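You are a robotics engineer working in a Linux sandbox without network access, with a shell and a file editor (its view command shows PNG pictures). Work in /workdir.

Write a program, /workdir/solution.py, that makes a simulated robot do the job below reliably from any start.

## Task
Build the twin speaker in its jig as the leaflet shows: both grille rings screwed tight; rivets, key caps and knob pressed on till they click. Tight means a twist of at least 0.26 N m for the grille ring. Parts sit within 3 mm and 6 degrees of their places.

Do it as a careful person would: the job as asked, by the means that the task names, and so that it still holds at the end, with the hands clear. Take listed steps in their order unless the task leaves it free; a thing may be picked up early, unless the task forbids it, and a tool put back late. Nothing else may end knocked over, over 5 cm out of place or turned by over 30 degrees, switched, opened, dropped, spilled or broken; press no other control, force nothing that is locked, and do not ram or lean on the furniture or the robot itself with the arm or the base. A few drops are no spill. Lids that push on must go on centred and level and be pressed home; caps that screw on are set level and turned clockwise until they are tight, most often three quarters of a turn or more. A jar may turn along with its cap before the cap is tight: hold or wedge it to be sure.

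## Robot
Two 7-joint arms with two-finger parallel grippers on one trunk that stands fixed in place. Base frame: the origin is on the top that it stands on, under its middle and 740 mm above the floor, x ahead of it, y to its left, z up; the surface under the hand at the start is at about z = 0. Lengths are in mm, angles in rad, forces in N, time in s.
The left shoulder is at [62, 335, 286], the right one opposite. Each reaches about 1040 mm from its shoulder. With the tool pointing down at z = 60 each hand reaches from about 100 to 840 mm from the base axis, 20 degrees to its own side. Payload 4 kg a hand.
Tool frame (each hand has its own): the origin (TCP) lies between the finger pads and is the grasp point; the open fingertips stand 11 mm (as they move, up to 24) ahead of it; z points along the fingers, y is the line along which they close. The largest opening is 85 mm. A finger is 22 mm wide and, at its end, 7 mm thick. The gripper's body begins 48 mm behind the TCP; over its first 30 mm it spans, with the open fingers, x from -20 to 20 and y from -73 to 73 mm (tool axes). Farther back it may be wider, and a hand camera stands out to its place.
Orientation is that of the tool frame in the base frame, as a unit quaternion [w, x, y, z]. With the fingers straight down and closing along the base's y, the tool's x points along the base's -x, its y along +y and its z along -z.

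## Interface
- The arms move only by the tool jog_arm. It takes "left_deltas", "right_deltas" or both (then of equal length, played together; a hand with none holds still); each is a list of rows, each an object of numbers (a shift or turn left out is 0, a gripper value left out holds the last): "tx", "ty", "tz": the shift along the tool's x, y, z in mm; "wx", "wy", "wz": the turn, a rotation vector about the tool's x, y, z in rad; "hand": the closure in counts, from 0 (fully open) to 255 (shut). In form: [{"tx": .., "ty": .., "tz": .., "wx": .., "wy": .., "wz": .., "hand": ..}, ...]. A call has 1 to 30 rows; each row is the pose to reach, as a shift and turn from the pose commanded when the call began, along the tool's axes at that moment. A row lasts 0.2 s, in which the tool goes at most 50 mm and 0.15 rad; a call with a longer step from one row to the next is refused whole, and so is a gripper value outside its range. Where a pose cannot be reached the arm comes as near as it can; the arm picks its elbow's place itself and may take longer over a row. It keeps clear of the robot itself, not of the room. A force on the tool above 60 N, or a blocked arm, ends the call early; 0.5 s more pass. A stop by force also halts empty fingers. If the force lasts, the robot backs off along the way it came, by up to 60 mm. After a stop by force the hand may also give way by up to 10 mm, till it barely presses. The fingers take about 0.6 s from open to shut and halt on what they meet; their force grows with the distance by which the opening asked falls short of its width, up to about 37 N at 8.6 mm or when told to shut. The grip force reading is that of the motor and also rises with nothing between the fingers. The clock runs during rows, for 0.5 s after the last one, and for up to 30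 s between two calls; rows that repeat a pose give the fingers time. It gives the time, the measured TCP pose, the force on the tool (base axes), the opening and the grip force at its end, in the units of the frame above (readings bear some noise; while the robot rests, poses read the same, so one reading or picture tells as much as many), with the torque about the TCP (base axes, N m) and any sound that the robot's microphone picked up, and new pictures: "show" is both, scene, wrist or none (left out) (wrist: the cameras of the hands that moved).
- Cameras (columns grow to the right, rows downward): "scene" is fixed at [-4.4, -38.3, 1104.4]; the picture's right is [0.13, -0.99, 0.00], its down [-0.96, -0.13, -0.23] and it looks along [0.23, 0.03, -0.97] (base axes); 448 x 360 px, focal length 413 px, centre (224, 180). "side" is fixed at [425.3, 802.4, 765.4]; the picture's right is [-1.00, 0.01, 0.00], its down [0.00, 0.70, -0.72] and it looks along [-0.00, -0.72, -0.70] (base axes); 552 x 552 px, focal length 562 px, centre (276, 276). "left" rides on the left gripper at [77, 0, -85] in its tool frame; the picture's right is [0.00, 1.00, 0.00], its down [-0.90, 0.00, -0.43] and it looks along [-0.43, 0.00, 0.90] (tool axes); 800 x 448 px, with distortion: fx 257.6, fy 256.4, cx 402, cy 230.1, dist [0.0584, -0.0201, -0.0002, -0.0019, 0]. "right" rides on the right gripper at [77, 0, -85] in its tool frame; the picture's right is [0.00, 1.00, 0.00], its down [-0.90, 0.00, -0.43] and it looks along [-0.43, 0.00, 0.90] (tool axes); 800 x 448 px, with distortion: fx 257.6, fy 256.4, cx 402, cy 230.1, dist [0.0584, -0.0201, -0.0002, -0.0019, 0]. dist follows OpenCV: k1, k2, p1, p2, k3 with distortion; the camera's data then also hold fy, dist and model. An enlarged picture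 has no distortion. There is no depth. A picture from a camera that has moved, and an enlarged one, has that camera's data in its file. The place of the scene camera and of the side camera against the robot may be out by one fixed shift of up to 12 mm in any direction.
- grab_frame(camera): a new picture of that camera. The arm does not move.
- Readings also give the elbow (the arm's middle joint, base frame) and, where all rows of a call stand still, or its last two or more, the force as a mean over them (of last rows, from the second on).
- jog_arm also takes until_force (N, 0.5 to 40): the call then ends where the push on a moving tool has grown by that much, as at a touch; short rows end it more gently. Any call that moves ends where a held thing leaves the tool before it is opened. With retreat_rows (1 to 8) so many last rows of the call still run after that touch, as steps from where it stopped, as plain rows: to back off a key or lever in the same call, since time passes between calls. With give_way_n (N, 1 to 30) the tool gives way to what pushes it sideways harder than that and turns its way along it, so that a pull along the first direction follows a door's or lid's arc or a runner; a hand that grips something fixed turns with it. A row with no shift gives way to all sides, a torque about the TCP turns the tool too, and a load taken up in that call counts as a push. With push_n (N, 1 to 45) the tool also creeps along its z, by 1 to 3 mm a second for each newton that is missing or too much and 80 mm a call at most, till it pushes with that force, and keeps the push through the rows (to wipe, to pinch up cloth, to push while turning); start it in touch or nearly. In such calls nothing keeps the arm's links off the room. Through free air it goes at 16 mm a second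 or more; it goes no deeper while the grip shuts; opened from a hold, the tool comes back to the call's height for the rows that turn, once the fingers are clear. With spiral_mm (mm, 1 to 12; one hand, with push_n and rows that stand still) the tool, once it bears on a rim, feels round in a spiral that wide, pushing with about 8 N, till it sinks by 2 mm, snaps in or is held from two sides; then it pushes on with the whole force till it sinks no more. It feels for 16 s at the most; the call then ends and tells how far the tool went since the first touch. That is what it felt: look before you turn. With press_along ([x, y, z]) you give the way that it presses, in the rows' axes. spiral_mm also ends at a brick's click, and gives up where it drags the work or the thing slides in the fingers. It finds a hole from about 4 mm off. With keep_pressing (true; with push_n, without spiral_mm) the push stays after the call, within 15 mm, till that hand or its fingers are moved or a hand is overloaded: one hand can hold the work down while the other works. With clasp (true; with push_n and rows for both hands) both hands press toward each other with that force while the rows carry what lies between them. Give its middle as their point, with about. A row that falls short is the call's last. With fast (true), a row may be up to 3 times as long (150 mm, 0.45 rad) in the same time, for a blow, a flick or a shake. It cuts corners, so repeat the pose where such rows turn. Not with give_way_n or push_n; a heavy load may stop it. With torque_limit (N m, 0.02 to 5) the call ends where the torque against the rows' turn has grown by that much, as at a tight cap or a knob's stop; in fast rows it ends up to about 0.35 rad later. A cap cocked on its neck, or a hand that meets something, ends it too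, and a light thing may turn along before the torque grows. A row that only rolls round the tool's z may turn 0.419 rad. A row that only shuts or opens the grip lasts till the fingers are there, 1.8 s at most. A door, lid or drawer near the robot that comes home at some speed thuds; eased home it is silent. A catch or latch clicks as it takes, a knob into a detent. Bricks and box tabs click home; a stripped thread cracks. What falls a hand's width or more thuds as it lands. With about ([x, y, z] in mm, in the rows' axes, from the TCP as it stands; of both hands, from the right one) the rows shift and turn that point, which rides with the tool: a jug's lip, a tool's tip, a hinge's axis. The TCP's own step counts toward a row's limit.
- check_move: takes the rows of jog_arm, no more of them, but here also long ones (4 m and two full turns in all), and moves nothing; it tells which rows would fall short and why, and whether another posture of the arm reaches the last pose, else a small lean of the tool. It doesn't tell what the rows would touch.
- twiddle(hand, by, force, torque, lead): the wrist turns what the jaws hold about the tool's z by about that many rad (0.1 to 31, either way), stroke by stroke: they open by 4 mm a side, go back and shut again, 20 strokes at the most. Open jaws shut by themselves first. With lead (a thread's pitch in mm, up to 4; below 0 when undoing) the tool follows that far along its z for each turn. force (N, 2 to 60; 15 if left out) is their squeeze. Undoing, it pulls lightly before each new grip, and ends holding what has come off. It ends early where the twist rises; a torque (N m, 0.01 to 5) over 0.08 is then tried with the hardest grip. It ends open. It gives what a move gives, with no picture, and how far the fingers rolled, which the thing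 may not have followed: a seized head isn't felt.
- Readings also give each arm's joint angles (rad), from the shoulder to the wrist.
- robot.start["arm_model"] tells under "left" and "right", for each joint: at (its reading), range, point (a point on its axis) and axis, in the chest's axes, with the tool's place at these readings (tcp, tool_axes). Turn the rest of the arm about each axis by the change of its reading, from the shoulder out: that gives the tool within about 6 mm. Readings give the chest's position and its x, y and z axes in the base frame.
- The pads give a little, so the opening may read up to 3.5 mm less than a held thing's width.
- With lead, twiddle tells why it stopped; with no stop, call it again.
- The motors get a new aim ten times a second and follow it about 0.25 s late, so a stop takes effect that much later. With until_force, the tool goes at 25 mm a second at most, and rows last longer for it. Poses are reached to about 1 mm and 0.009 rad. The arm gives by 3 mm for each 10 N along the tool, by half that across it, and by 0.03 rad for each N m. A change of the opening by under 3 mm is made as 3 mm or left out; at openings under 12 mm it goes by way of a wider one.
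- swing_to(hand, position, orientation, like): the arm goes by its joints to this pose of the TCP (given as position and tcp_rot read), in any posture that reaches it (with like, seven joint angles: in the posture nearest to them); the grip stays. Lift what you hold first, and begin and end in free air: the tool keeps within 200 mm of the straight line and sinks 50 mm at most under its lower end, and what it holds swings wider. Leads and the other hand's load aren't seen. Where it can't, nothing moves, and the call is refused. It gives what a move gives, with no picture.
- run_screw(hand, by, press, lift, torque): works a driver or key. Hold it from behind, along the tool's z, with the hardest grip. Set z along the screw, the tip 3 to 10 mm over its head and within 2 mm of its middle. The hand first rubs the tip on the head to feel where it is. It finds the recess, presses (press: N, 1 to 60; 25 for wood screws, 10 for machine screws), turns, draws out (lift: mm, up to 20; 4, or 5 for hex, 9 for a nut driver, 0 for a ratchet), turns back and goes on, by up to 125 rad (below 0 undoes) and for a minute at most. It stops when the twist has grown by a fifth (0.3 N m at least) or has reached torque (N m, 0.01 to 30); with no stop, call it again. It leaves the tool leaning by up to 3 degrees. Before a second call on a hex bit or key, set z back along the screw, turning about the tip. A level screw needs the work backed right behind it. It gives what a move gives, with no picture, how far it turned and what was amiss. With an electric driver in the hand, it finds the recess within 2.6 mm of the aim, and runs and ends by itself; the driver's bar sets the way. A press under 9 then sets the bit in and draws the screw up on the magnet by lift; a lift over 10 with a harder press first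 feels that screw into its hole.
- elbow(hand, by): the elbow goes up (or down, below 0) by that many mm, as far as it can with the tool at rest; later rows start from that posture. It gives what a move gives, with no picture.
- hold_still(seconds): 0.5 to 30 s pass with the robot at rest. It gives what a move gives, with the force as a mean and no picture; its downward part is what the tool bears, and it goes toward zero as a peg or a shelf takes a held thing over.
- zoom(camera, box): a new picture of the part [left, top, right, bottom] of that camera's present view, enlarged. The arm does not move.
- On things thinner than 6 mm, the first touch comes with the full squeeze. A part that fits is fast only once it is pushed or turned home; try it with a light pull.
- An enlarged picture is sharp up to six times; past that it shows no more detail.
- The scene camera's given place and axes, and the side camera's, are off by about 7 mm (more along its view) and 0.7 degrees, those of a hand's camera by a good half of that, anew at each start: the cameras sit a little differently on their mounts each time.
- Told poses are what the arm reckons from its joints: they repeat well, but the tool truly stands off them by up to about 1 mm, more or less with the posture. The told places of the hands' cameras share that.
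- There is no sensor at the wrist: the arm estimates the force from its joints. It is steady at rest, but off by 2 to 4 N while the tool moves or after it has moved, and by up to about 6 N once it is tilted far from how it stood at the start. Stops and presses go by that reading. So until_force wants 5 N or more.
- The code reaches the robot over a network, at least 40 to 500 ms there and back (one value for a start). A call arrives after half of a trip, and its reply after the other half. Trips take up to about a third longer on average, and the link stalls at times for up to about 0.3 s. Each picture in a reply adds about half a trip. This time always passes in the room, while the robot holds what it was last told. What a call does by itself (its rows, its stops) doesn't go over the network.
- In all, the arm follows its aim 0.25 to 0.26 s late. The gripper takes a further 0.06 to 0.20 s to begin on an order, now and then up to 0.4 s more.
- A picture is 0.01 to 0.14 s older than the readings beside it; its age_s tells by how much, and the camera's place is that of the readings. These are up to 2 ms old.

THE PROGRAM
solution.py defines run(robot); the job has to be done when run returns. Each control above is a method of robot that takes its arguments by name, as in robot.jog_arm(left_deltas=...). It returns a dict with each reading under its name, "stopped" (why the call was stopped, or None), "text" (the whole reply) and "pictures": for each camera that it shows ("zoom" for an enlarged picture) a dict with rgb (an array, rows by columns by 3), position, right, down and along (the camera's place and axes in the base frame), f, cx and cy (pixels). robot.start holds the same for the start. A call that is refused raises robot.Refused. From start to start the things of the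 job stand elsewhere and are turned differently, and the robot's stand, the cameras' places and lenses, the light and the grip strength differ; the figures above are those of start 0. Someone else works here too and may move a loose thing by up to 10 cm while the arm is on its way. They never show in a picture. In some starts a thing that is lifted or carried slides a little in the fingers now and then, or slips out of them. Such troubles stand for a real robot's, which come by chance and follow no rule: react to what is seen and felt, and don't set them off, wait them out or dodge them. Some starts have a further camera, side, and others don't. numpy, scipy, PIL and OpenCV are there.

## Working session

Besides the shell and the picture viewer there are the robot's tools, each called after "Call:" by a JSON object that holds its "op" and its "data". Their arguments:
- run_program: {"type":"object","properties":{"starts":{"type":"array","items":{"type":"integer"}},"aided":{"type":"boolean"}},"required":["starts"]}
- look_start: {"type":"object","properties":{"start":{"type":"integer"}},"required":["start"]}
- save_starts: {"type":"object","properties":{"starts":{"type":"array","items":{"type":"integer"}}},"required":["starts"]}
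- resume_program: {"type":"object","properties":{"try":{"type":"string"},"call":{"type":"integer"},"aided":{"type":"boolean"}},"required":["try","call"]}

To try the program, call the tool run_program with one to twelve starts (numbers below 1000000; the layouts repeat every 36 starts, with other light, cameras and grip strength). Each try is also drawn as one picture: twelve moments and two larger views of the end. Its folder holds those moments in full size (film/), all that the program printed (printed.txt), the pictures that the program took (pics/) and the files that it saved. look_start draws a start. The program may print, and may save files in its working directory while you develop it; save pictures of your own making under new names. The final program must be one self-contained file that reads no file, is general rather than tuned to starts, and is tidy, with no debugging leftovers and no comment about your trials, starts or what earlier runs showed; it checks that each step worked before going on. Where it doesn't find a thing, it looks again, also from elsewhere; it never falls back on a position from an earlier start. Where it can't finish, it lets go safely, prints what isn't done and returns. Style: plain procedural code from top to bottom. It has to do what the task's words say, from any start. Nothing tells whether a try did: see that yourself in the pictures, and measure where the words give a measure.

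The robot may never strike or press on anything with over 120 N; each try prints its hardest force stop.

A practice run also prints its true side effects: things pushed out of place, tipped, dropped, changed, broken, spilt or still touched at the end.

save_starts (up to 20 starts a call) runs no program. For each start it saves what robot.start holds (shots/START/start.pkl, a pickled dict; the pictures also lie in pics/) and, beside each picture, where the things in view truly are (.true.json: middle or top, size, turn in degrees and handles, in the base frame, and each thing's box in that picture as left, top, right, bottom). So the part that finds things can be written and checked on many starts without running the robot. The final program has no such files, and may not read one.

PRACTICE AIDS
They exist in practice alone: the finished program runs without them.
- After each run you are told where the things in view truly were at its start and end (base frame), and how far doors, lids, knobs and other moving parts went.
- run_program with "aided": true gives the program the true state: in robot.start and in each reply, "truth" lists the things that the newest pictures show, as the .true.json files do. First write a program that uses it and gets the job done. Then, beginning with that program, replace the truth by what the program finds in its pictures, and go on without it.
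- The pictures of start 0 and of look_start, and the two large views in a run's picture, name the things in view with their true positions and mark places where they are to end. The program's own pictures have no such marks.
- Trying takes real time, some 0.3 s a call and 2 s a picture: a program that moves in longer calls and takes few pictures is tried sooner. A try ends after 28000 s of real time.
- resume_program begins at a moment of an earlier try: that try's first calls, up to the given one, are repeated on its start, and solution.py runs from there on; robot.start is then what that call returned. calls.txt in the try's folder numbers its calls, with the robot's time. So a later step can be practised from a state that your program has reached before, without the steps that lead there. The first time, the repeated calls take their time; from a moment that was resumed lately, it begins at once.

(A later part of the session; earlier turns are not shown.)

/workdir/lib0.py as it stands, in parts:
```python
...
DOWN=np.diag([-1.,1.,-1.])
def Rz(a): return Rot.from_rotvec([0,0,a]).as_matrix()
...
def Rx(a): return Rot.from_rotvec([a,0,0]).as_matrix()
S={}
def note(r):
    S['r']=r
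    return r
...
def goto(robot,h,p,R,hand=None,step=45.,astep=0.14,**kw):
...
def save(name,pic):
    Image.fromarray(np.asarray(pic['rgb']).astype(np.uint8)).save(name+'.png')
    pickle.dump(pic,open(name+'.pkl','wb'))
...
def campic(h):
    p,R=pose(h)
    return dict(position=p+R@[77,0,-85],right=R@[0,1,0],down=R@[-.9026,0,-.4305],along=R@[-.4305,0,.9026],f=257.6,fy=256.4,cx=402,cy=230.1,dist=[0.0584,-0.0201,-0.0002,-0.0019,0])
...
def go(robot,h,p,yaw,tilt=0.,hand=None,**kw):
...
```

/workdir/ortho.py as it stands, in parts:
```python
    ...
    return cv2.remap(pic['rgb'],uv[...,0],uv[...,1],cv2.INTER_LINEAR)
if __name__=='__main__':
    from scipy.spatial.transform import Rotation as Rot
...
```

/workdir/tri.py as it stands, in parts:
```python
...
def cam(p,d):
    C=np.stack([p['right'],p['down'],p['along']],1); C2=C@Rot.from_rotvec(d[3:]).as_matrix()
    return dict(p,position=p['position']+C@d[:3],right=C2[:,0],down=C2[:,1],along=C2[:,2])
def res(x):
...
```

View /workdir/v/a.png

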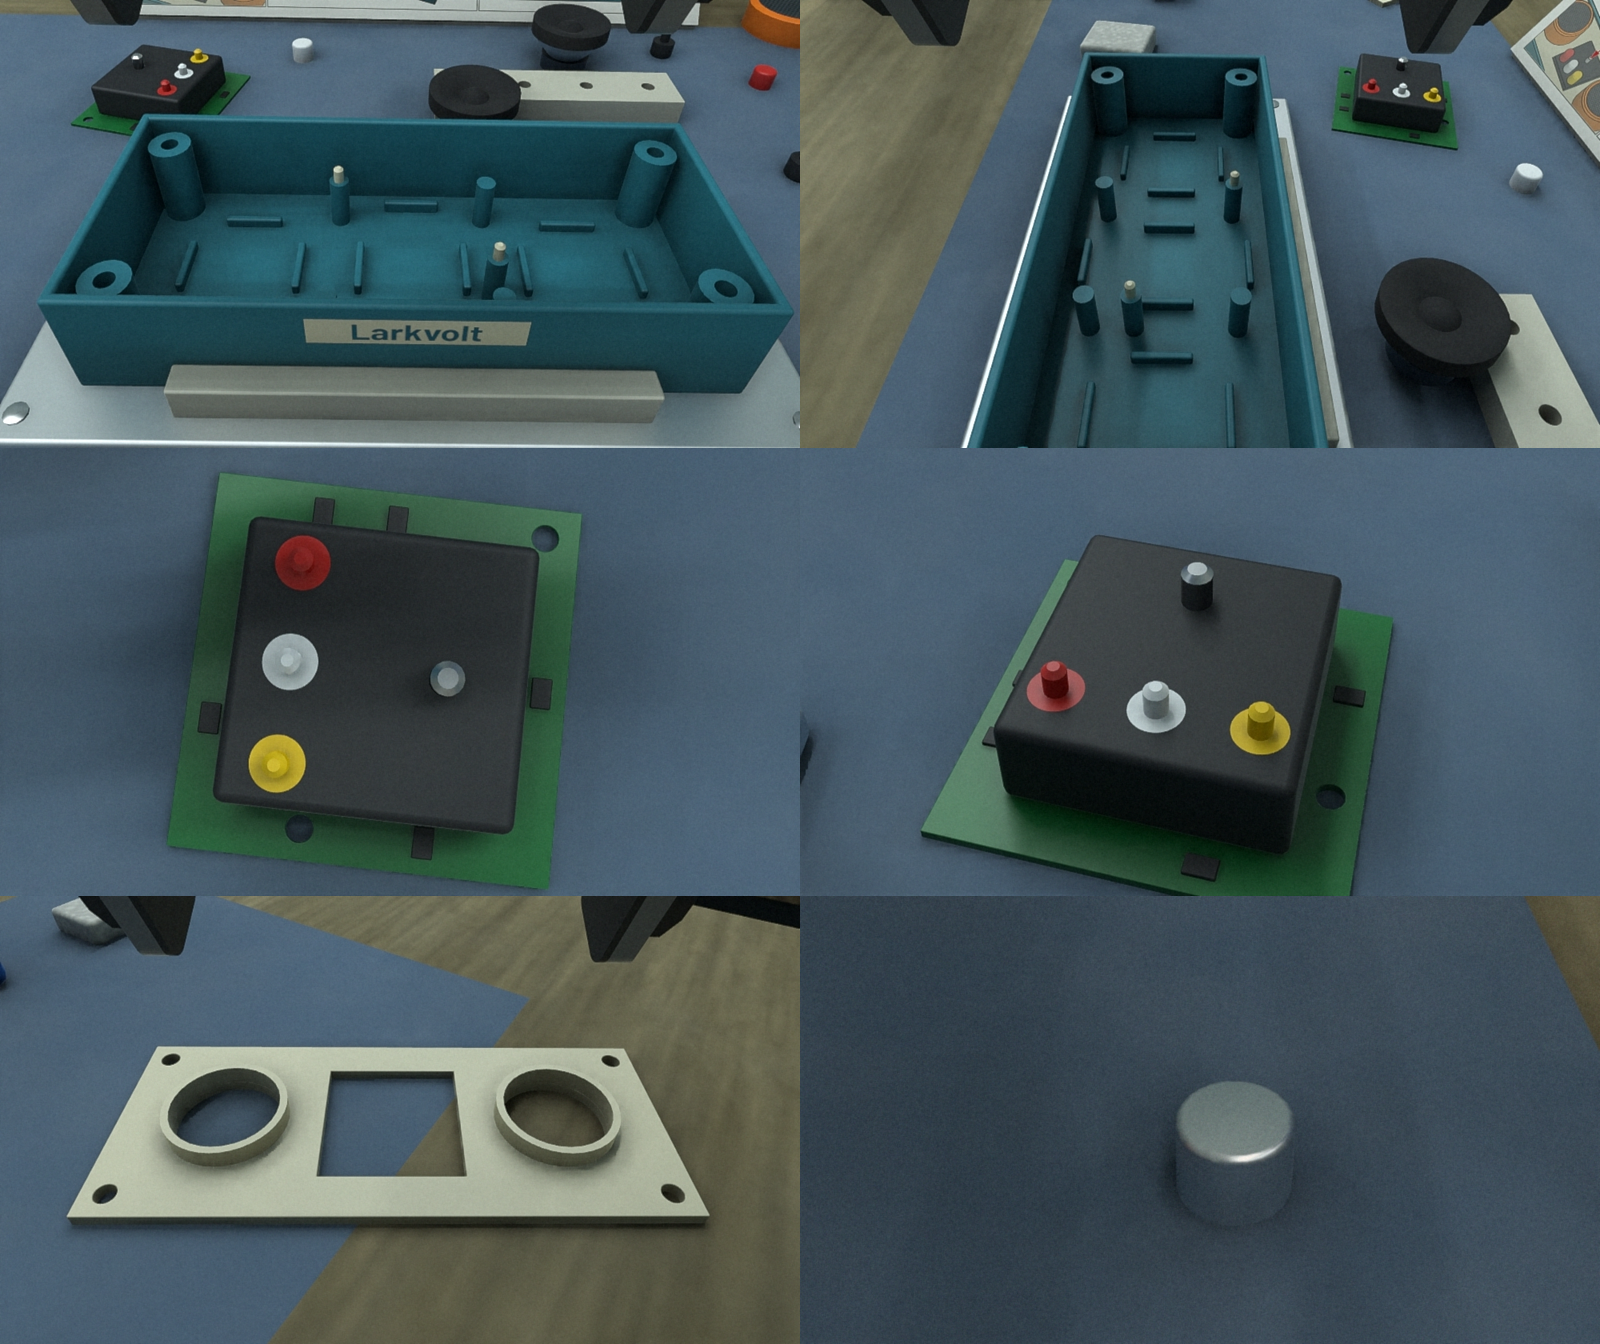

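```bash
cd /workdir; mkdir -p src; cat > src/a_core.py <<'E'
import cv2
import numpy as np
from scipy.optimize import least_squares
from scipy.spatial import ConvexHull
from scipy.spatial.transform import Rotation

# ---------------------------------------------------------------- poses
# A pose is a 4 x 4 matrix; lengths are in mm.

X, Y, Z = np.eye(3)


def pose_of(rotation=None, position=(0, 0, 0)):
    pose = np.eye(4)
    if rotation is not None:
        pose[:3, :3] = rotation
    pose[:3, 3] = position
    return pose


def shift(x, y, z):
    return pose_of(None, (x, y, z))


def turn(vector):
    return pose_of(Rotation.from_rotvec(vector).as_matrix())


def flat_pose(x, y, z, yaw):
    return shift(x, y, z) @ turn(Z * yaw)


def inverse(pose):
    return pose_of(pose[:3, :3].T, -pose[:3, :3].T @ pose[:3, 3])


def apply(pose, points):
    return np.asarray(points, float) @ pose[:3, :3].T + pose[:3, 3]


def rotvec(pose):
    return Rotation.from_matrix(pose[:3, :3]).as_rotvec()


def yaw_of(pose):
    return np.arctan2(pose[1, 0], pose[0, 0])


def wrap(angle, period=2 * np.pi):
    return (angle + period / 2) % period - period / 2


def unit(vector):
    return vector / np.maximum(np.linalg.norm(vector, axis=-1, keepdims=True), 1e-9)


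def nudged(pose, twist):
    """The pose shifted and turned along its own axes."""
    return pose @ shift(*twist[:3]) @ turn(twist[3:])


# ---------------------------------------------------------------- shapes
# A shape is a set of convex solids, with outlines drawn on them.

def circle(radius, z, x=0.0, y=0.0, count=40):
    angles = np.arange(count) * 2 * np.pi / count
    return np.stack([x + radius * np.cos(angles), y + radius * np.sin(angles), np.full(count, float(z))], 1)


def rectangle(half_x, half_y, z, x=0.0, y=0.0):
    return np.array([[x + half_x * i, y + half_y * j, z] for i, j in ((1, 1), (-1, 1), (-1, -1), (1, -1))], float)


def lathe(profile, x=0.0, y=0.0, count=40):
    return np.vstack([circle(radius, z, x, y, count) for radius, z in profile])


def block(half_x, half_y, bottom, top, x=0.0, y=0.0):
    return np.vstack([rectangle(half_x, half_y, bottom, x, y), rectangle(half_x, half_y, top, x, y)])


def rounded_block(half_x, half_y, bottom, top, radius):
    ball = np.vstack([circle(np.cos(a), np.sin(a), count=12) for a in np.linspace(-1.45, 1.45, 7)]) * radius
    corners = block(half_x - radius, half_y - radius, bottom + radius, top - radius)
    middle = corners.mean(0)
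    return np.vstack([c + ball[np.all(ball * (c - middle) > -1e-6, 1)] for c in corners])


def shape_of(solids, loops=(), lines=()):
    """Solids are point sets, loops closed outlines, lines single edges."""
    points, bodies, edges, first = [], [], [], 0
    for cloud in solids:
        planes = np.unique(np.round(ConvexHull(cloud).equations, 4), axis=0)
        bodies.append((first + np.arange(len(cloud)), planes))
        points.append(cloud)
        first += len(cloud)
    for outline, closed in [(loop, True) for loop in loops] + [(line, False) for line in lines]:
        index = first + np.arange(len(outline))
        pairs = np.stack([index, np.roll(index, -1)], 1)
        edges.append(pairs if closed else pairs[:-1])
        points.append(np.asarray(outline, float))
        first += len(outline)
    return {"points": np.vstack(points), "bodies": bodies, "edges": edges}


# ---------------------------------------------------------------- pictures

def project(view, points):
    local = apply(inverse(view["pose"]), points)
    depth = np.maximum(local[..., 2], 1.0)
    x, y = local[..., 0] / depth, local[..., 1] / depth
    if view["dist"] is not None:
        k1, k2, p1, p2, _ = view["dist"]
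        r2 = np.minimum(x * x + y * y, 4.0)
        gain = 1 + k1 * r2 + k2 * r2 * r2
        x, y = x * gain + 2 * p1 * x * y + p2 * (r2 + 2 * x * x), y * gain + p1 * (r2 + 2 * y * y) + 2 * p2 * x * y
    return np.stack([view["cx"] + view["f"] * x, view["cy"] + view["fy"] * y], -1)


def sample(image, pixels):
    grid = np.asarray(pixels, np.float32)
    flat = grid.reshape(-1, 2)
    padded = np.vstack([flat, np.zeros((-len(flat) % 256, 2), np.float32)]).reshape(-1, 256, 2)
    values = cv2.remap(image, padded, None, cv2.INTER_LINEAR, borderMode=cv2.BORDER_REPLICATE)
    return values.reshape((-1,) + image.shape[2:])[:len(flat)].reshape(grid.shape[:-1] + image.shape[2:])


def in_picture(view, pixels, margin=3):
    height, width = view["rgb"].shape[:2]
    return np.all((pixels > margin) & (pixels < [width - 1 - margin, height - 1 - margin]), -1)


def gradients(view):
    """Colour gradients in units of the picture's grain."""
    if "gradients" not in view:
        image = cv2.GaussianBlur(np.sqrt(view["rgb"].astype(np.float32) + 8), (0, 0), 1.2)
        across, down = cv2.Sobel(image, cv2.CV_32F, 1, 0), cv2.Sobel(image, cv2.CV_32F, 0, 1)
        grain = max(np.percentile(np.sqrt((across ** 2 + down ** 2).sum(2)), 40), 0.06)
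        view["gradients"] = across / grain, down / grain
    return view["gradients"]


def edge_strength(across, down, normals):
    """How clearly, from 0 to 1, an edge with these normals shows."""
    nx, ny = normals[..., :1], normals[..., 1:]
    square = ((across * nx + down * ny) ** 2).sum(-1) - 2 * ((across * ny - down * nx) ** 2).sum(-1)
    return np.sqrt(np.maximum(square, 0))


def hidden(shape, points, eye, slack=0.25):
    """Which points (in the shape's frame) lie behind one of its solids, seen from the eye."""
    covered = np.zeros(len(points), bool)
    rays = eye - points
    squares = (rays ** 2).sum(1)
    for index, planes in shape["bodies"]:
        cloud = shape["points"][index]
        middle = (cloud.min(0) + cloud.max(0)) / 2
        reach = np.linalg.norm(cloud - middle, axis=1).max() + max(-slack, 0)
        along = np.clip(((middle - points) * rays).sum(1) / squares, 0, 1)
        near = np.flatnonzero(~covered & (np.linalg.norm(points + along[:, None] * rays - middle, axis=1) < reach))
        if len(near):
            outside = points[near] @ planes[:, :3].T + planes[:, 3] + slack
            rate = rays[near] @ planes[:, :3].T
            rate[np.abs(rate) < 1e-9] = 1e-9
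            crossing = -outside / rate
            enter = np.where(rate < 0, crossing, 0).max(1)
            leave = np.where(rate > 0, crossing, 1).min(1)
            covered[near] = np.maximum(enter, 0) < leave
    return covered


def uncovered(view, points, covers, slack=-1.0):
    """Which points (base frame) show in the picture, past the given (shape, pose) pairs."""
    seen = in_picture(view, project(view, points)) & (apply(inverse(view["pose"]), points)[:, 2] > 20)
    for shape, pose in covers:
        back = inverse(pose)
        seen[seen] = ~hidden(shape, apply(back, points[seen]), apply(back, view["pose"][:3, 3]), slack)
    return seen


def edge_points(shape, pose, view, count=500):
    """Evenly spread points on the edges of a shape that show, with their normals in the picture."""
    pixels = project(view, apply(pose, shape["points"]))
    edges = list(shape["edges"])
    for index, _ in shape["bodies"]:
        rim = index[cv2.convexHull(pixels[index].astype(np.float32), returnPoints=False)[:, 0]]
        edges.append(np.stack([rim, np.roll(rim, -1)], 1))
    edges = np.vstack(edges)
    steps = pixels[edges[:, 1]] - pixels[edges[:, 0]]
    lengths = np.linalg.norm(steps, axis=1) + 1e-9
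    ends = np.cumsum(lengths)
    marks = np.arange(0.5, ends[-1], max(ends[-1] / count, 1.5))
    which = np.searchsorted(ends, marks)
    share = (1 - (ends[which] - marks) / lengths[which])[:, None]
    points = shape["points"][edges[which, 0]] * (1 - share) + shape["points"][edges[which, 1]] * share
    normals = steps[which, ::-1] * [1, -1] / lengths[which, None]
    keep = uncovered(view, apply(pose, points), view["covers"])
    keep[keep] = ~hidden(shape, points[keep], apply(inverse(pose), view["pose"][:3, 3]))
    return points[keep], normals[keep], (edges[which][keep], share[keep])


def nearest_edges(view, pixels, normals, reach):
    """For each point the offset along its normal to the likeliest edge, and that edge's clearness."""
    offsets = np.arange(-np.ceil(reach) - 1, np.ceil(reach) + 1.1, 0.5)
    grid = pixels[:, None] + offsets[None, :, None] * normals[:, None]
    strength = edge_strength(*(sample(g, grid) for g in gradients(view)), normals[:, None])
    left, middle, right = strength[:, :-2], strength[:, 1:-1], strength[:, 2:]
    clear = np.clip((middle - 1.5) / (middle + 3), 0, 1) * ((middle >= left) & (middle > right))
    best = np.argmax(clear * np.exp(-(offsets[1:-1] / reach) ** 2), 1)
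    rows = np.arange(len(best))
    a, b, c = left[rows, best], middle[rows, best], right[rows, best]
    return offsets[1:-1][best] + 0.25 * np.clip((a - c) / np.minimum(a - 2 * b + c, -1e-6), -1, 1), clear[rows, best]


def refine(shape, pose, views, freedom, reaches=(6, 4, 3, 2, 2), count=600):
    """Fit a shape's edges to the pictures. freedom holds the likely error along and about each of its
    axes, 0 for a fixed one. Returns the pose and the share of its edges that were found."""
    free = np.flatnonzero(freedom)
    scale = np.asarray(freedom, float)[free]
    twist = np.zeros(6)
    found = 0.0
    for reach in reaches:
        current = nudged(pose, twist)
        rows, gaps, weights = [], [], []
        for view in views:
            points, normals, _ = edge_points(shape, current, view, count)
            if len(points) < 8:
                continue
            pixels = project(view, apply(current, points))
            gap, clear = nearest_edges(view, pixels, normals, reach)
            moved = [project(view, apply(nudged(pose, twist + 1e-3 * np.eye(6)[k]), points)) for k in free]
            rows.append(np.stack([((m - pixels) * normals).sum(1) * 1e3 for m in moved], 1) * scale)
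            gaps.append(gap)
            weights.append(clear)
        if not rows:
            return pose, 0.0
        rows, gaps, clear = np.vstack(rows), np.concatenate(gaps), np.concatenate(weights)
        step = np.zeros(len(free))
        for _ in range(4):
            weight = 0.1 * clear / (1 + ((gaps - rows @ step) / (0.4 * reach)) ** 2) ** 2
            step = np.linalg.solve(rows.T @ (rows * weight[:, None]) + np.eye(len(free)),
                                   rows.T @ (gaps * weight) - twist[free] / scale)
        twist[free] += step * scale
        found = np.mean((np.abs(gaps - rows @ step) < 2.0) & (clear > 0.15))
    return nudged(pose, twist), found


def edge_maps(view, blur):
    """Pictures of thin edges, one for each of 12 directions, widened by blur pixels."""
    if "ridges" not in view:
        across, down = gradients(view)
        xx, yy, xy = (across ** 2).sum(2), (down ** 2).sum(2), (across * down).sum(2)
        angle = 0.5 * np.arctan2(2 * xy, xx - yy)
        size = np.sqrt(np.sqrt((xx - yy) ** 2 + 4 * xy ** 2))
        grid = np.stack(np.meshgrid(np.arange(size.shape[1]), np.arange(size.shape[0])), -1).astype(np.float32)
        normal = np.stack([np.cos(angle), np.sin(angle)], -1)
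        ahead, behind = (cv2.remap(size, grid + side * normal, None, cv2.INTER_LINEAR) for side in (1, -1))
        view["ridges"] = np.clip((size - 2) / (size + 3), 0, 1) * ((size >= ahead) & (size >= behind)), angle
    blur = int(max(1, round(blur)))
    if ("maps", blur) not in view:
        ridges, angle = view["ridges"]
        kernel = cv2.getStructuringElement(cv2.MORPH_ELLIPSE, (2 * blur + 1, 2 * blur + 1))
        view["maps", blur] = np.stack([
            cv2.GaussianBlur(cv2.dilate(ridges * (np.abs(wrap(angle - k * np.pi / 12, np.pi)) < 0.27), kernel), (0, 0), 0.6 * blur)
            for k in range(12)])
    return view["maps", blur]


def search(shape, poses, view, span, step, axes=(X, Y)):
    """Slide each pose along two axes, by up to span, to where the shape's edges fit best."""
    line = np.arange(-span, span + step / 2, step)
    grid = np.stack(np.meshgrid(line, line), -1).reshape(-1, 2)
    height, width = view["rgb"].shape[:2]
    best = (0.0, poses[0])
    for pose in poses:
        points, normals, _ = edge_points(shape, pose, view, 350)
        if len(points) < 8:
            continue
        points = apply(pose, points)
        pixels = project(view, points)
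        slopes = np.stack([project(view, points + axis) - pixels for axis in axes], 1)
        maps = edge_maps(view, 0.6 * step * np.median(np.linalg.norm(slopes, axis=2).max(1)))
        spots = np.rint(pixels + np.einsum("gk,nkc->gnc", grid, slopes)).astype(int)
        kinds = np.rint(np.arctan2(normals[:, 1], normals[:, 0]) * 12 / np.pi).astype(int) % 12
        scores = maps[kinds, np.clip(spots[..., 1], 0, height - 1), np.clip(spots[..., 0], 0, width - 1)].mean(1)
        if scores.max() > best[0]:
            best = (scores.max(), shift(*(grid[scores.argmax()] @ np.array(axes))) @ pose)
    return best[1]
E
cat > dev.py <<'E'
import pickle,glob,sys,time
exec(open('src/a_core.py').read())
np.set_printoptions(precision=2,suppress=True,linewidth=170)
MOUNT=pose_of(np.array([[0,1,0],[-.9026,0,-.4305],[-.4305,0,.9026]]).T,(77,0,-85))
MOUNT[:3,:3]=Rotation.from_matrix(MOUNT[:3,:3]).as_matrix()
def load(f): return pickle.load(open(f,'rb'))
def mkview(p,delta=np.zeros(6)):
    C=Rotation.from_matrix(np.stack([p['right'],p['down'],p['along']],1)).as_matrix()
    told=pose_of(C,p['position'])
    return dict(rgb=p['rgb'],told=told,pose=nudged(told,delta),f=p['f'],fy=p.get('fy',p['f']),cx=p['cx'],cy=p['cy'],dist=p.get('dist'),covers=[],raw=p)
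def draw(view,items,gain=1.0):
    im=np.clip(view['rgb']*gain,0,255).astype(np.uint8).copy()
    for shape,pose in items:
        P,N,_=edge_points(shape,pose,view,900)
        if len(P)==0: continue
        uv=project(view,apply(pose,P)); gap,cl=nearest_edges(view,uv,N,2)
        for (u,v),g,c in zip(uv,gap,cl):
            im[int(round(v)),int(round(u))]=(0,255,0) if abs(g)<2 and c>.15 else (255,0,0)
    return im
def montage(ims,cols=2,out='v/a.png',scale=1):
    h=max(i.shape[0] for i in ims); w=max(i.shape[1] for i in ims)
    M=np.zeros((h*((len(ims)+cols-1)//cols),w*cols,3),np.uint8)
    for k,i in enumerate(ims): M[(k//cols)*h:(k//cols)*h+i.shape[0],(k%cols)*w:(k%cols)*w+i.shape[1]]=i
    if scale!=1: M=cv2.resize(M,None,fx=scale,fy=scale,interpolation=cv2.INTER_AREA)
    cv2.imwrite(out,M[...,::-1])
E
cat > ba.py <<'E'
from dev import *
def housing(d):
    so=[];lo=[];li=[]
    hx,hy,top,w,fl=d['hx'],d['hy'],d['top'],d['wall'],d['floor']
    walls=[block(w/2,hy,6,top,s*(hx-w/2),0) for s in(1,-1)]+[block(hx,w/2,6,top,0,s*(hy-w/2)) for s in(1,-1)]
    so+=walls
    for i in(1,-1):
        for j in(1,-1):
            so.append(lathe([(d['br'],fl),(d['br'],d['bz'])],i*d['bx'],j*d['by'],32))
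            lo+=[circle(d['br'],d['bz'],i*d['bx'],j*d['by']),circle(d['hr'],d['bz'],i*d['bx'],j*d['by'],24)]
    for x,y in [(d['px'],d['py']),(d['px'],-d['py']),(-d['px'],d['py']),(-d['px'],-d['py']),(d['qx'],-d['py'])]:
        so.append(lathe([(d['pr'],fl),(d['pr'],d['pz'])],x,y,24)); lo.append(circle(d['pr'],d['pz'],x,y,24))
    for x,y in [(d['px'],d['py']),(d['qx'],-d['py'])]:
        so.append(lathe([(d['nr'],d['pz']),(d['nr'],d['nz']-1.5),(d['nr']-1,d['nz'])],x,y,16))
    t=d['rt']
    for s in(1,-1):
        for y in (d['r1'],d['r2'],d['r3']): so.append(block(d['rl'],t,fl,d['rz'],0,s*y))
        so.append(block(t,d['rl'],fl,d['rz'],s*d['r4'],0))
        for j in(1,-1): so.append(block(t,d['rl'],fl,d['rz'],s*d['r5'],j*(d['r1']+d['r2'])/2))
    lo.append(rectangle(hx-w,hy-w,fl))
    return shape_of(so,lo)
D=dict(hx=51,hy=118,top=53,wall=4,floor=10,br=9,bz=48,bx=37,by=104,hr=3.5,px=31,py=32,qx=-12.5,pr=4,pz=35,nr=2.3,nz=42,rt=1.3,rl=12,rz=14,r1=93.5,r2=47,r3=22,r4=37.5,r5=26.3)
def bundle(build,D,views,pose0,fixed=(),cal=None,free_cal=False,sig=(.4,.001),reaches=(6,4,3,2,2,2),posefree=(0,1,5)):
    keys=[k for k in D if k not in fixed]; D=dict(D); nk=len(keys); nv=len(views)
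    tw=np.zeros((nv,6)); pose=pose0.copy(); hands=['left','right']
    for reach in reaches:
        sh=build(D); dV=[]
        for k in keys:
            dV.append((build(dict(D,**{k:D[k]+.01}))['points']-sh['points'])*100)
        n=nk+6+12+6*nv; A=np.zeros((n,n)); b=np.zeros(n); tot=[]
        for i,v in enumerate(views):
            h=v['raw']['hand']; hi=hands.index(h)
            def cam(c,t): return nudged(nudged(v['told']@inverse(MOUNT),t)@MOUNT,c)
            v['pose']=cam(cal[h],tw[i])
            P,N,(e,s)=edge_points(sh,pose,v,2500); uv=project(v,apply(pose,P)); g,c=nearest_edges(v,uv,N,reach)
            J=np.zeros((len(P),n)); f=lambda u:((u-uv)*N).sum(1)*1e3
            for k in range(nk): J[:,k]=f(project(v,apply(pose,P+1e-3*(dV[k][e[:,0]]*(1-s)+dV[k][e[:,1]]*s))))
            for k in range(6):
                E=np.eye(6)[k]*1e-3
                J[:,nk+k]=f(project(v,apply(nudged(pose,E),P)))
                J[:,nk+6+6*hi+k]=f(project(dict(v,pose=cam(cal[h]+E,tw[i])),apply(pose,P)))
                J[:,nk+18+6*i+k]=f(project(dict(v,pose=cam(cal[h],tw[i]+E)),apply(pose,P)))
            w=.2*c/(1+(g/(.4*reach))**2)**2
            A+=J.T@(J*w[:,None]); b+=J.T@(g*w); tot.append(np.mean((abs(g)<2)&(c>.15)))
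        pri=np.r_[np.full(nk,1.),[10*(k in posefree)+1e-5 if k<3 else .1*(k in posefree)+1e-7 for k in range(6)],np.tile([3,3,3,.007,.007,.007] if free_cal else [1e-6]*6,2),np.tile([sig[0]]*3+[sig[1]]*3,nv)]
        cur=np.r_[np.zeros(nk+6),np.r_[cal['left'],cal['right']]*free_cal,tw.ravel()]
        x=np.linalg.solve(A+np.diag(1/pri**2),b-cur/pri**2)
        for k,dx in zip(keys,x): D[k]+=dx
        pose=nudged(pose,x[nk:nk+6]); tw+=x[nk+18:].reshape(-1,6)
        for hi,h in enumerate(hands): cal[h]=cal[h]+x[nk+6+6*hi:nk+12+6*hi]
    return D,pose,tw,tot
def show(D): print(', '.join(f'{k}={v:.2f}' for k,v in D.items()))
if __name__=='__main__':
    sh=housing(D); H=flat_pose(310.6,-9.9,0,np.radians(-.52))
    cal={}; views=[]
    for h in('left','right'):
        vs=[mkview(load(f)) for f in sorted(glob.glob(f'runs/006_start0/h_{h}*.pkl'))]; seen=[]
        for v in vs:
            t=time.time(); p=search(sh,[H],v,12,1.5); p,q=refine(sh,p,[v],[5,5,5,.01,.01,.01]); seen.append(inverse(v['told'])@p)
        K=block(40,100,20,50)
        r=least_squares(lambda x:np.concatenate([(apply(nudged(v['told'],x[:6])@s,K)-apply(nudged(H,x[6:]),K)).ravel() for v,s in zip(vs,seen)]),np.zeros(12),loss='soft_l1')
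        print(h,r.x[:3],r.x[3:6]*1e3,r.x[6:9],r.x[9:]*1e3,r.fun.std(),q,time.time()-t); cal[h]=r.x[:6]; views+=vs
    D,H,tw,tot=bundle(housing,D,views,H,cal=cal,free_cal=True,posefree=(0,1,5))
    show(D); print(H[:3,3],np.degrees(yaw_of(H)),np.array(tot)); 
    for h in cal: print(h,cal[h][:3],cal[h][3:]*1e3)
    for v,t in zip(views,tw): 
        T=v['told']@inverse(MOUNT); print(T[:3,:3]@t[:3],T[:3,:3]@t[3:]*1e3,v['raw']['tool'][0]-T[:3,3])
    pickle.dump((D,H,cal),open('ba0.pkl','wb'))
    montage([draw(views[i],[(housing(D),H)],1.3) for i in(1,4,7,16)])
E
time python3 ba.py
```

```text
left [-4.66 -0.6   1.93] [ -0.47  -0.35 -11.27] [0.2  0.01 0.16] [-0.64 -1.23  7.96] 0.3529491378555401 0.8824742268041237 0.23304414749145508
right [-2.7  -2.67 -4.44] [ 0.57  2.33 -4.4 ] [-1.8  -0.94  1.08] [-0.17 -0.6   6.7 ] 1.6501830573260432 0.5417558886509636 0.22562432289123535
hx=51.27, hy=118.18, top=52.20, wall=3.77, floor=9.50, br=8.81, bz=46.72, bx=37.07, by=104.03, hr=3.47, px=30.94, py=31.92, qx=-12.47, pr=4.07, pz=33.47, nr=2.09, nz=40.88, rt=1.05, rl=12.31, rz=12.39, r1=93.31, r2=46.90, r3=22.22, r4=37.51, r5=26.32
[310.28  -9.92   0.  ] -0.2067367987159911 [0.94 0.88 0.9  0.87 0.77 0.88 0.9  0.84 0.83 0.78 0.89 0.87 0.82 0.43 0.66 0.4  0.58 0.63 0.71 0.65 0.7  0.55 0.6  0.66]
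left [-2.11 -1.66  2.22] [ -2.5   -9.78 -11.95]
right [-3.63 -3.28 -5.49] [-2.25  7.26 -6.6 ]
[-0.06 -0.01 -0.04] [-0.08 -0.02  0.11] [-0.96 -0.41  0.45]
[-0.37 -0.1  -0.17] [-0.22 -0.44 -0.02] [-1.02 -0.51  0.48]
[-0.36  0.02  0.17] [-0.02  0.18  0.2 ] [-0.8  -0.1   0.49]
[ 0.2  -0.28 -0.21] [-0.27 -0.22 -0.34] [-1.69 -0.84  0.91]
[-1.02  0.05 -0.05] [-0.63  0.87  0.4 ] [-0.84  0.16  0.42]
[-0.29  0.12 -0.2 ] [-0.1   0.65  0.06] [-1.15 -0.47  0.38]
[-0.27 -0.05  0.35] [-0.04  0.25  0.02] [-0.71 -0.43  0.68]
[-0.47 -0.6  -0.13] [-0.58  0.15  0.27] [-0.94 -0.66  0.75]
[-0.32 -0.   -0.33] [ 0.1   0.23 -0.07] [-0.56 -0.39  0.41]
[-0.46  0.15 -0.13] [ 0.2   0.41 -0.13] [-0.94 -0.58  0.82]
[-0.63  0.   -0.23] [-0.18  0.47 -0.54] [ 0.09 -0.45  0.47]
[-0.68 -0.11 -0.09] [0.02 0.47 0.01] [-0.6  -0.37  0.49]
[ 0.87 -0.14  0.54] [-0.19 -0.59 -0.41] [ 0.58 -0.41  0.48]
[ 0.    0.09 -0.04] [ 0.04 -0.04  0.34] [ 0.61 -0.31  0.61]
[ 0.3  0.3 -0.2] [ 0.38 -0.4  -0.23] [ 0.65 -0.62 -0.12]
[ 0.07 -0.27 -0.3 ] [-0.3  -0.05  0.11] [ 0.65 -0.36  0.44]
[0.06 0.09 0.08] [ 0.38  0.15 -0.18] [ 0.49 -0.35 -0.02]
[ 0.51 -0.26  0.47] [-0.56 -0.4   0.24] [ 0.51 -0.06  0.41]
[ 0.63 -0.31 -0.13] [-0.51 -0.74  0.22] [ 1.23 -0.61  0.41]
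[ 0.32  0.59 -0.78] [ 0.72 -0.44  0.15] [ 0.69 -0.23  0.43]
[0.7  0.42 0.28] [ 0.4 -0.5  0.5] [ 1.23 -0.62  0.43]
[0.68 0.16 0.02] [ 0.04 -0.52  0.15] [ 0.76 -0.57  0.13]
[-0.18  0.04 -0.63] [-0.1   0.13  0.08] [ 0.93 -0.65 -0.07]
[0.76 0.09 0.37] [ 0.08 -0.53 -0.35] [ 0.25 -0.65 -0.11]
real	0m7.770s
user	0m10.061s
sys	0m0.758s
```

View /workdir/v/a.png

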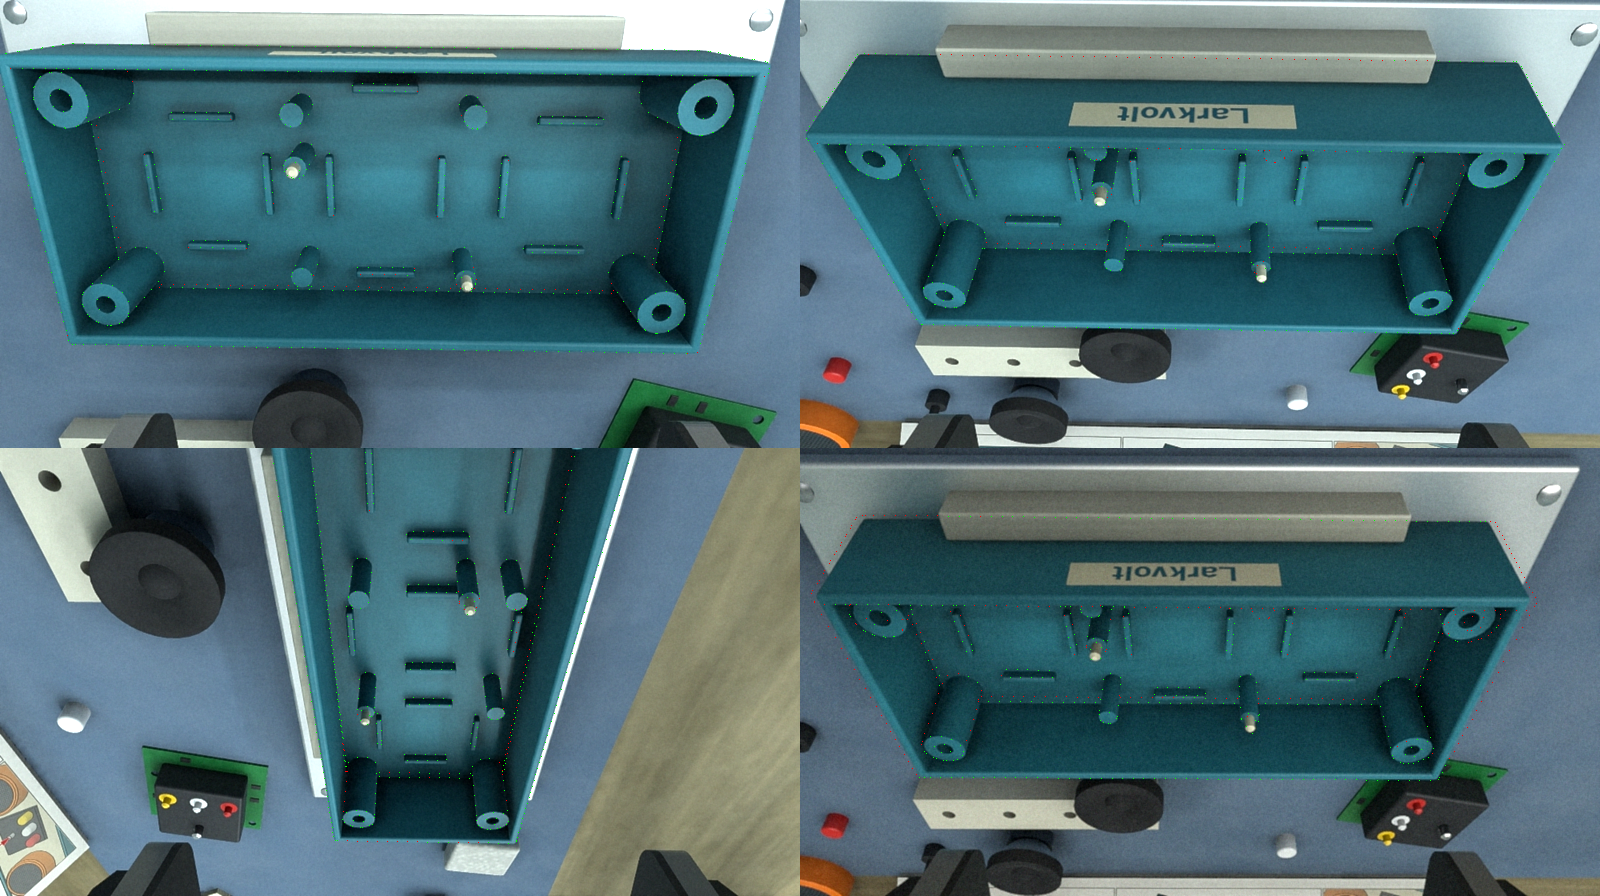

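```bash
cd /workdir; cat > ba2.py <<'E'
from ba import *
D,H,cal=load('ba0.pkl')
for mode in ('cam','tool'):
  for it in range(2):
    sh=housing(D); views=[]
    for h in('left','right'):
        vs=[mkview(load(f)) for f in sorted(glob.glob(f'runs/006_start0/h_{h}*.pkl'))]; seen=[]
        for v in vs:
            if mode=='tool': T=v['told']@inverse(MOUNT); T[:3,3]=v['raw']['tool'][0]; v['told']=T@MOUNT
            v['pose']=nudged(v['told'],cal[h])
            p=search(sh,[H],v,6,1); p,q=refine(sh,p,[v],[5,5,5,.01,.01,.01],(8,6,6,4,4,3,2,2)); seen.append(inverse(v['pose'])@p)
        K=block(40,100,20,50)
        r=least_squares(lambda x:np.concatenate([(apply(nudged(v['told'],x[:6])@s,K)-apply(nudged(H,x[6:]),K)).ravel() for v,s in zip(vs,seen)]),np.zeros(12),loss='soft_l1')
        print(mode,h,r.x[:3],r.x[3:6]*1e3,r.x[6:9],r.x[9:]*1e3,r.fun.std().round(3)); cal[h]=r.x[:6]; views+=vs
    D,H,tw,tot=bundle(housing,D,views,H,cal=cal,free_cal=True,posefree=(0,1,5),reaches=(8,6,6,4,4,3,2,2,2,2))
  show(D); print(H[:3,3],np.degrees(yaw_of(H)),np.array(tot)); 
  for h in cal: print(h,cal[h][:3],cal[h][3:]*1e3)
  W=np.array([np.r_[(v['told']@inverse(MOUNT))[:3,:3]@t[:3],(v['told']@inverse(MOUNT))[:3,:3]@t[3:]*1e3] for v,t in zip(views,tw)])
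  print(W[:12].mean(0),W[:12].std(0)); print(W[12:].mean(0),W[12:].std(0))
  pickle.dump((D,H,cal),open(f'ba_{mode}.pkl','wb'))
E
python3 ba2.py
```

```text
cam left [-2.34 -0.79  0.63] [ -2.32  -8.77 -14.62] [0.42 0.02 1.83] [0.06 0.01 2.88] 0.186
cam right [ -2.96   0.29 -10.68] [ 5.44  4.04 -5.  ] [-1.59 -0.29  2.85] [-0.54 -0.53  3.31] 0.29
cam left [-2.33 -0.59 -0.12] [ -1.66  -8.89 -14.25] [0.81 0.14 4.81] [-0.01  0.43  1.45] 0.191
cam right [ -2.19   2.03 -11.51] [11.98  1.25 -5.41] [-1.29 -0.16  5.8 ] [-0.13  1.14  2.38] 0.249
hx=52.75, hy=120.97, top=42.53, wall=4.57, floor=6.32, br=9.00, bz=43.62, bx=37.82, by=106.14, hr=3.48, px=31.55, py=32.58, qx=-12.60, pr=4.19, pz=29.94, nr=2.20, nz=37.27, rt=-0.03, rl=12.95, rz=2.38, r1=95.06, r2=48.10, r3=21.90, r4=38.90, r5=27.04
[309.61 -10.26   0.  ] -0.346190094177506 [0.95 0.96 0.87 0.83 0.46 0.83 0.85 0.69 0.89 0.84 0.8  0.87 0.93 0.94 0.87 0.7  0.65 0.83 0.9  0.5  0.84 0.61 0.72 0.82]
left [-2.24 -2.69  0.54] [-2.63 -9.76 -9.19]
right [ -1.39  -0.85 -10.44] [ 8.63 -2.03 -0.84]
[-0.67 -0.19 -0.16 -0.24  0.49  0.02] [0.62 0.23 0.36 0.33 0.59 0.19]
[ 0.67  0.19 -0.16  0.22 -0.78  0.04] [0.92 0.32 0.34 0.34 0.83 0.33]
tool left [-2.42  0.04 -5.37] [ -3.83  -9.13 -12.88] [-0.06 -0.33  7.09] [0.15 1.06 3.58] 0.289
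tool right [ -2.43   1.92 -15.94] [ 9.37  1.4  -6.34] [-0.57 -0.68  6.62] [-0.18  1.36  6.72] 0.331
tool left [-2.12 -0.56 -3.89] [ -6.74 -10.59  -9.3 ] [0.09 0.13 8.8 ] [0.52 1.67 1.84] 0.335
tool right [ -2.56   0.77 -14.02] [ 4.81  1.81 -4.42] [-0.38 -0.26  8.09] [-0.09  1.69  7.14] 0.386
hx=51.89, hy=119.24, top=35.48, wall=3.95, floor=7.65, br=8.99, bz=37.88, bx=37.58, by=105.06, hr=3.69, px=31.16, py=32.17, qx=-12.31, pr=4.10, pz=31.70, nr=3.26, nz=32.98, rt=0.03, rl=13.18, rz=3.37, r1=94.31, r2=47.63, r3=21.71, r4=37.96, r5=26.49
[309.37 -10.63   0.  ] -0.38434001902935916 [0.7  0.62 0.78 0.68 0.25 0.66 0.8  0.63 0.59 0.54 0.75 0.74 0.7  0.62 0.78 0.68 0.38 0.73 0.73 0.61 0.65 0.54 0.68 0.62]
left [-2.34 -2.15  2.35] [-3.18 -9.78 -8.29]
right [-1.93 -0.23 -8.18] [10.3  -1.03  0.47]
[-0.14 -0.18 -0.1  -0.23  0.16 -0.01] [0.55 0.24 0.22 0.27 0.63 0.22]
[ 0.14  0.18 -0.12  0.2  -0.17  0.04] [0.58 0.24 0.2  0.23 0.65 0.19]
```

```bash
cd /workdir; cat > ba2.py <<'E'
from ba import *
D,H,cal=load('ba0.pkl')
D.update(rt=1.1,rz=13,floor=9.5)
def handeye(vs,seen,K,H,scale=True):
    def res(x):
        out=[]
        for v,s in zip(vs,seen):
            s=s.copy(); k=1+x[12]*scale; s[:3,3]*=k
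            out.append((apply(nudged(v['told'],x[:6])@s,K*k)-apply(nudged(H,x[6:12]),K*k)).ravel())
        return np.r_[np.concatenate(out),x[12]*1e-3]
    return least_squares(res,np.zeros(13),loss='soft_l1',f_scale=.3)
views=[]
for h in('left','right'):
    vs=[mkview(load(f),cal[h]) for f in sorted(glob.glob(f'runs/006_start0/h_{h}*.pkl'))]; views+=vs
for v in views: v['told0']=v['told']
for it in range(2):
    sh=housing(D)
    for v in views:
        v['pose']=nudged(v['told'],cal[v['raw']['hand']]*(it==0))
        p=search(sh,[H],v,8,1); p,q=refine(sh,p,[v],[5,5,5,.01,.01,.01],(8,6,6,4,4,3,2,2)); v['told']=H@inverse(p)@v['pose']
    z={'left':np.zeros(6),'right':np.zeros(6)}
    D,H,tw,tot=bundle(housing,D,views,H,cal=z,fixed=('by','bz'),posefree=(),sig=(5,.02),reaches=(4,3,2,2,2))
    for v in views: v['told']=v['pose']
    show(D); print(np.array(tot))
montage([draw(views[i],[(housing(D),H)],1.3) for i in(4,16)])
for mode in('cam','tool'):
  for h,vs in(('left',views[:12]),('right',views[12:])):
    seen=[inverse(v['pose'])@H for v in vs]; ws=[]
    for v in vs:
        T=v['told0']@inverse(MOUNT)
        if mode=='tool': T[:3,3]=v['raw']['tool'][0]
        ws.append(dict(told=T@MOUNT))
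    r=handeye(ws,seen,block(40,100,20,50),H); x=r.x
    print(mode,h,x[:3],x[3:6]*1e3,x[6:9],x[9:12]*1e3,'scale%',(x[12]*100).round(2),r.fun.std().round(3))
    if mode=='cam': cal[h]=x[:6]
pickle.dump((D,H,cal),open('ba1.pkl','wb'))
E
python3 ba2.py
```

```text
hx=51.21, hy=118.12, top=52.24, wall=3.63, floor=9.21, br=8.82, bz=46.72, bx=37.08, by=104.03, hr=3.44, px=30.94, py=31.95, qx=-12.38, pr=4.07, pz=33.28, nr=2.10, nz=40.75, rt=1.04, rl=12.26, rz=13.93, r1=93.12, r2=46.76, r3=22.24, r4=37.50, r5=26.25
[0.94 0.89 0.9  0.89 0.77 0.93 0.9  0.86 0.85 0.79 0.9  0.87 0.92 0.87 0.89 0.89 0.76 0.89 0.88 0.88 0.82 0.76 0.9  0.81]
hx=51.21, hy=118.12, top=52.23, wall=3.63, floor=9.22, br=8.82, bz=46.72, bx=37.08, by=104.03, hr=3.44, px=30.94, py=31.96, qx=-12.37, pr=4.07, pz=33.27, nr=2.10, nz=40.76, rt=0.97, rl=12.26, rz=14.71, r1=93.02, r2=46.70, r3=22.18, r4=37.67, r5=26.14
[0.93 0.89 0.9  0.89 0.77 0.93 0.9  0.85 0.86 0.8  0.9  0.87 0.91 0.87 0.88 0.89 0.76 0.9  0.88 0.88 0.83 0.76 0.9  0.81]
cam left [-2.29 -1.47  6.61] [ -2.24  -8.67 -15.24] [0.65 0.27 2.4 ] [ 0.06 -0.31  3.49] scale% -2.4 0.149
cam right [-2.   1.2 -2.8] [12.95  0.71 -4.51] [-1.43  0.08  3.28] [-0.04  1.65  2.41] scale% -2.95 0.177
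tool left [-2.31 -0.57  3.64] [ -2.32  -8.74 -15.12] [-0.28 -0.25  3.72] [ 0.08 -0.17  3.32] scale% -1.51 0.208
tool right [-2.37  1.2  -1.59] [13.28  1.55 -5.65] [-0.66 -0.38  3.43] [-0.11  1.57  3.73] scale% -3.32 0.22
```

```bash
cd /workdir; cat >> lib0.py <<'E'
def snap(robot,h,P,k,name,cam=None):
    if cam is None:
        u,v=project(campic(h),P); W,Hh=800,448
    else:
        pc=robot.start['pictures'][cam]; u,v=project(pc,P); Hh,W=pc['rgb'].shape[:2]
    w,hh=W/2/k,Hh/2/k
    u=min(max(u,w),W-w); v=min(max(v,hh),Hh-hh)
    pic=robot.zoom(camera=cam or h,box=[float(u-w),float(v-hh),float(u+w),float(v+hh)])['pictures']['zoom']
    pic['tool']=pose(h); pic['width']=S['r'][h+'_width']; pic['hand']=h; pic['r']={k:v for k,v in S['r'].items() if k!='pictures'}
    save(name,pic)
E
cat lib0.py > solution.py; cat >> solution.py <<'E'
def run(robot):
    note(robot.start)
    for h,s in(('left',1),('right',-1)):
        go(robot,h,[350,s*230,200],0)
        for c in (0,100,200,255):
            r=note(robot.jog_arm(**{h+'_deltas':[{'hand':c}]}))
            print(c,r[h+'_width'],r[h+'_finger_force'],r['clock'])
            p,R=pose(h); snap(robot,h,p+R@[0,0,0],2.4,f'f_{h}{c}')
    for c in (250,240,220,180,150,120,80,50,20,0):
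        r=note(robot.jog_arm(left_deltas=[{'hand':c}])); print(c,r['left_width'],r['left_finger_force'],r['clock'])
    go(robot,'left',[430,60,200],1.57)
    r=goto(robot,'left',[430,30,200],Rx(-np.pi/2)@Rz(np.pi/2)@DOWN); print(r['left_position'],r['left_joint angles'],r['left_elbow'],r['left_contact_force'])
    go(robot,'right',[430,-60,330],-1.57,0.3)
    for c in (0,100,150,220):
        r=note(robot.jog_arm(left_deltas=[{'hand':c}]))
        snap(robot,'right',[430,70,200],2,f'o{c}')
    go(robot,'right',[430,-200,250],0)
    r=goto(robot,'right',[430,-30,200],Rx(np.pi/2)@DOWN,hand=100); print(r['right_position'],r['right_joint angles'],r['right_elbow'],r['right_contact_force'])
    snap(robot,'right',[430,30,200],1.5,'ho_r');snap(robot,'left',[430,-30,200],1.5,'ho_l')
    snap(robot,'right',[430,-100,200],2.5,'ho_s',cam='scene')
    snap(robot,'left',[430,100,200],2.5,'ho_s2',cam='scene')
E
```

```text
(no output)
```

Call:
{"op": "run_program", "data": {"starts": [0]}}

```text
start 0: the program ran to its end; ended at 59 s after 45 calls; force stops 0; side effects: none; picture: runs/007_start0/film.png
truly, at the start (base frame, mm): battery pack middle [297.0, 313.0, 10.0], turned -171.0 degrees; felt pad middle [266.0, 193.0, 8.0], turned -100.0 degrees; felt pad middle [294.0, 420.0, 8.0], turned -179.0 degrees; amplifier board middle [450.0, 133.0, 15.0], turned -14.0 degrees; front panel middle [546.0, 370.0, 7.0], turned 32.0 degrees; speaker driver middle [417.0, -44.0, 17.0], turned -75.0 degrees; speaker driver middle [500.0, -112.0, 17.0], turned -98.0 degrees; grille ring middle [557.0, -287.0, 10.0], turned -39.0 degrees; grille ring middle [406.0, -303.0, 10.0], turned -127.0 degrees; push rivet middle [390.0, -213.0, 12.0], turned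 -45.0 degrees; push rivet middle [516.0, -182.0, 12.0], turned -54.0 degrees; push rivet middle [567.0, -392.0, 12.0], turned -92.0 degrees; push rivet middle [199.0, -321.0, 12.0], turned 57.0 degrees; red key cap middle [479.0, -234.0, 6.0], turned -27.0 degrees; white key cap middle [503.0, 59.0, 6.0], turned 39.0 degrees; yellow key cap middle [244.0, -188.0, 6.0], turned -67.0 degrees
truly, at the end (base frame, mm): battery pack middle [297.0, 313.0, 10.0], turned -171.0 degrees; felt pad middle [266.0, 193.0, 8.0], turned -100.0 degrees; felt pad middle [294.0, 420.0, 8.0], turned -179.0 degrees; amplifier board middle [450.0, 133.0, 15.0], turned -14.0 degrees; front panel middle [546.0, 370.0, 7.0], turned 32.0 degrees; speaker driver middle [417.0, -44.0, 17.0], turned -75.0 degrees; speaker driver middle [500.0, -112.0, 17.0], turned -98.0 degrees; grille ring middle [557.0, -287.0, 10.0], turned -39.0 degrees; grille ring middle [406.0, -303.0, 10.0], turned -127.0 degrees; push rivet middle [390.0, -213.0, 12.0], turned -45.0 degrees; push rivet middle [516.0, -182.0, 12.0], turned -54.0 degrees; push rivet middle [567.0, -392.0, 12.0], turned -92.0 degrees; push rivet middle [199.0, -321.0, 12.0], turned 57.0 degrees; red key cap middle [479.0, -234.0, 6.0], turned -27.0 degrees; white key cap middle [503.0, 59.0, 6.0], turned 39.0 degrees; yellow key cap middle [244.0, -188.0, 6.0], turned -67.0 degrees
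left err [-0.3  0.5 -0.1] [-0.004 -0.004  0.002] [-0.035, 0.159, -0.407, 2.086, 0.077, 0.908, 2.726] None [-0.8, 1.7, 1.1]
0 85.2 0.0 2.7
100 52.4 0.1 4.7
200 18.4 0.1 6.8
255 0.0 27.0 8.8
right err [ 0.4 -0.3  0. ] [-0.002 -0.002  0.   ] [-0.712, 0.578, -1.499, 2.065, 0.651, 1.124, 2.049] None [-0.1, -1.9, 1.9]
0 85.2 0.0 12.2
100 52.0 0.1 14.3
200 18.0 0.0 16.3
255 0.0 27.9 18.3
250 2.0 0.2 20.5
240 6.0 0.0 22.0
220 12.1 0.0 23.2
180 24.8 0.1 24.4
150 34.9 0.0 25.8
120 44.9 0.1 27.0
80 58.8 0.1 28.4
50 68.9 0.0 29.7
20 78.9 0.0 30.9
0 84.8 0.0 32.1
left err [-0.1 -0.2 -0.8] [-0.0014  0.0014  0.0022] [0.553, 0.459, -0.106, 1.63, 0.052, 1.056, 0.895] None [-0.3, 2.3, -0.3]
[429.9, 30.2, 200.0] [-0.749, 1.504, -1.14, 2.068, -0.88, 0.468, 2.656] [361.0, 622.1, 318.9] [-0.1, -0.9, -1.7]
right err [-0.2  0.5  0.4] [-0.002   0.0022  0.0038] [-0.251, 0.422, -1.042, 1.511, 0.145, 1.21, 0.824] None [-0.6, -1.5, -0.7]
right err [-0.9 -0.8 -0.5] [-0.002  0.    -0.004] [-0.52, 0.637, -1.389, 1.726, 0.646, 1.34, 2.14] None [-0.5, -0.2, 1.6]
[430.2, -29.0, 200.4] [-0.819, 1.951, -1.583, 2.058, 0.771, 0.41, 2.674] [320.0, -625.0, 135.0] [0.1, -4.0, -1.6]
```

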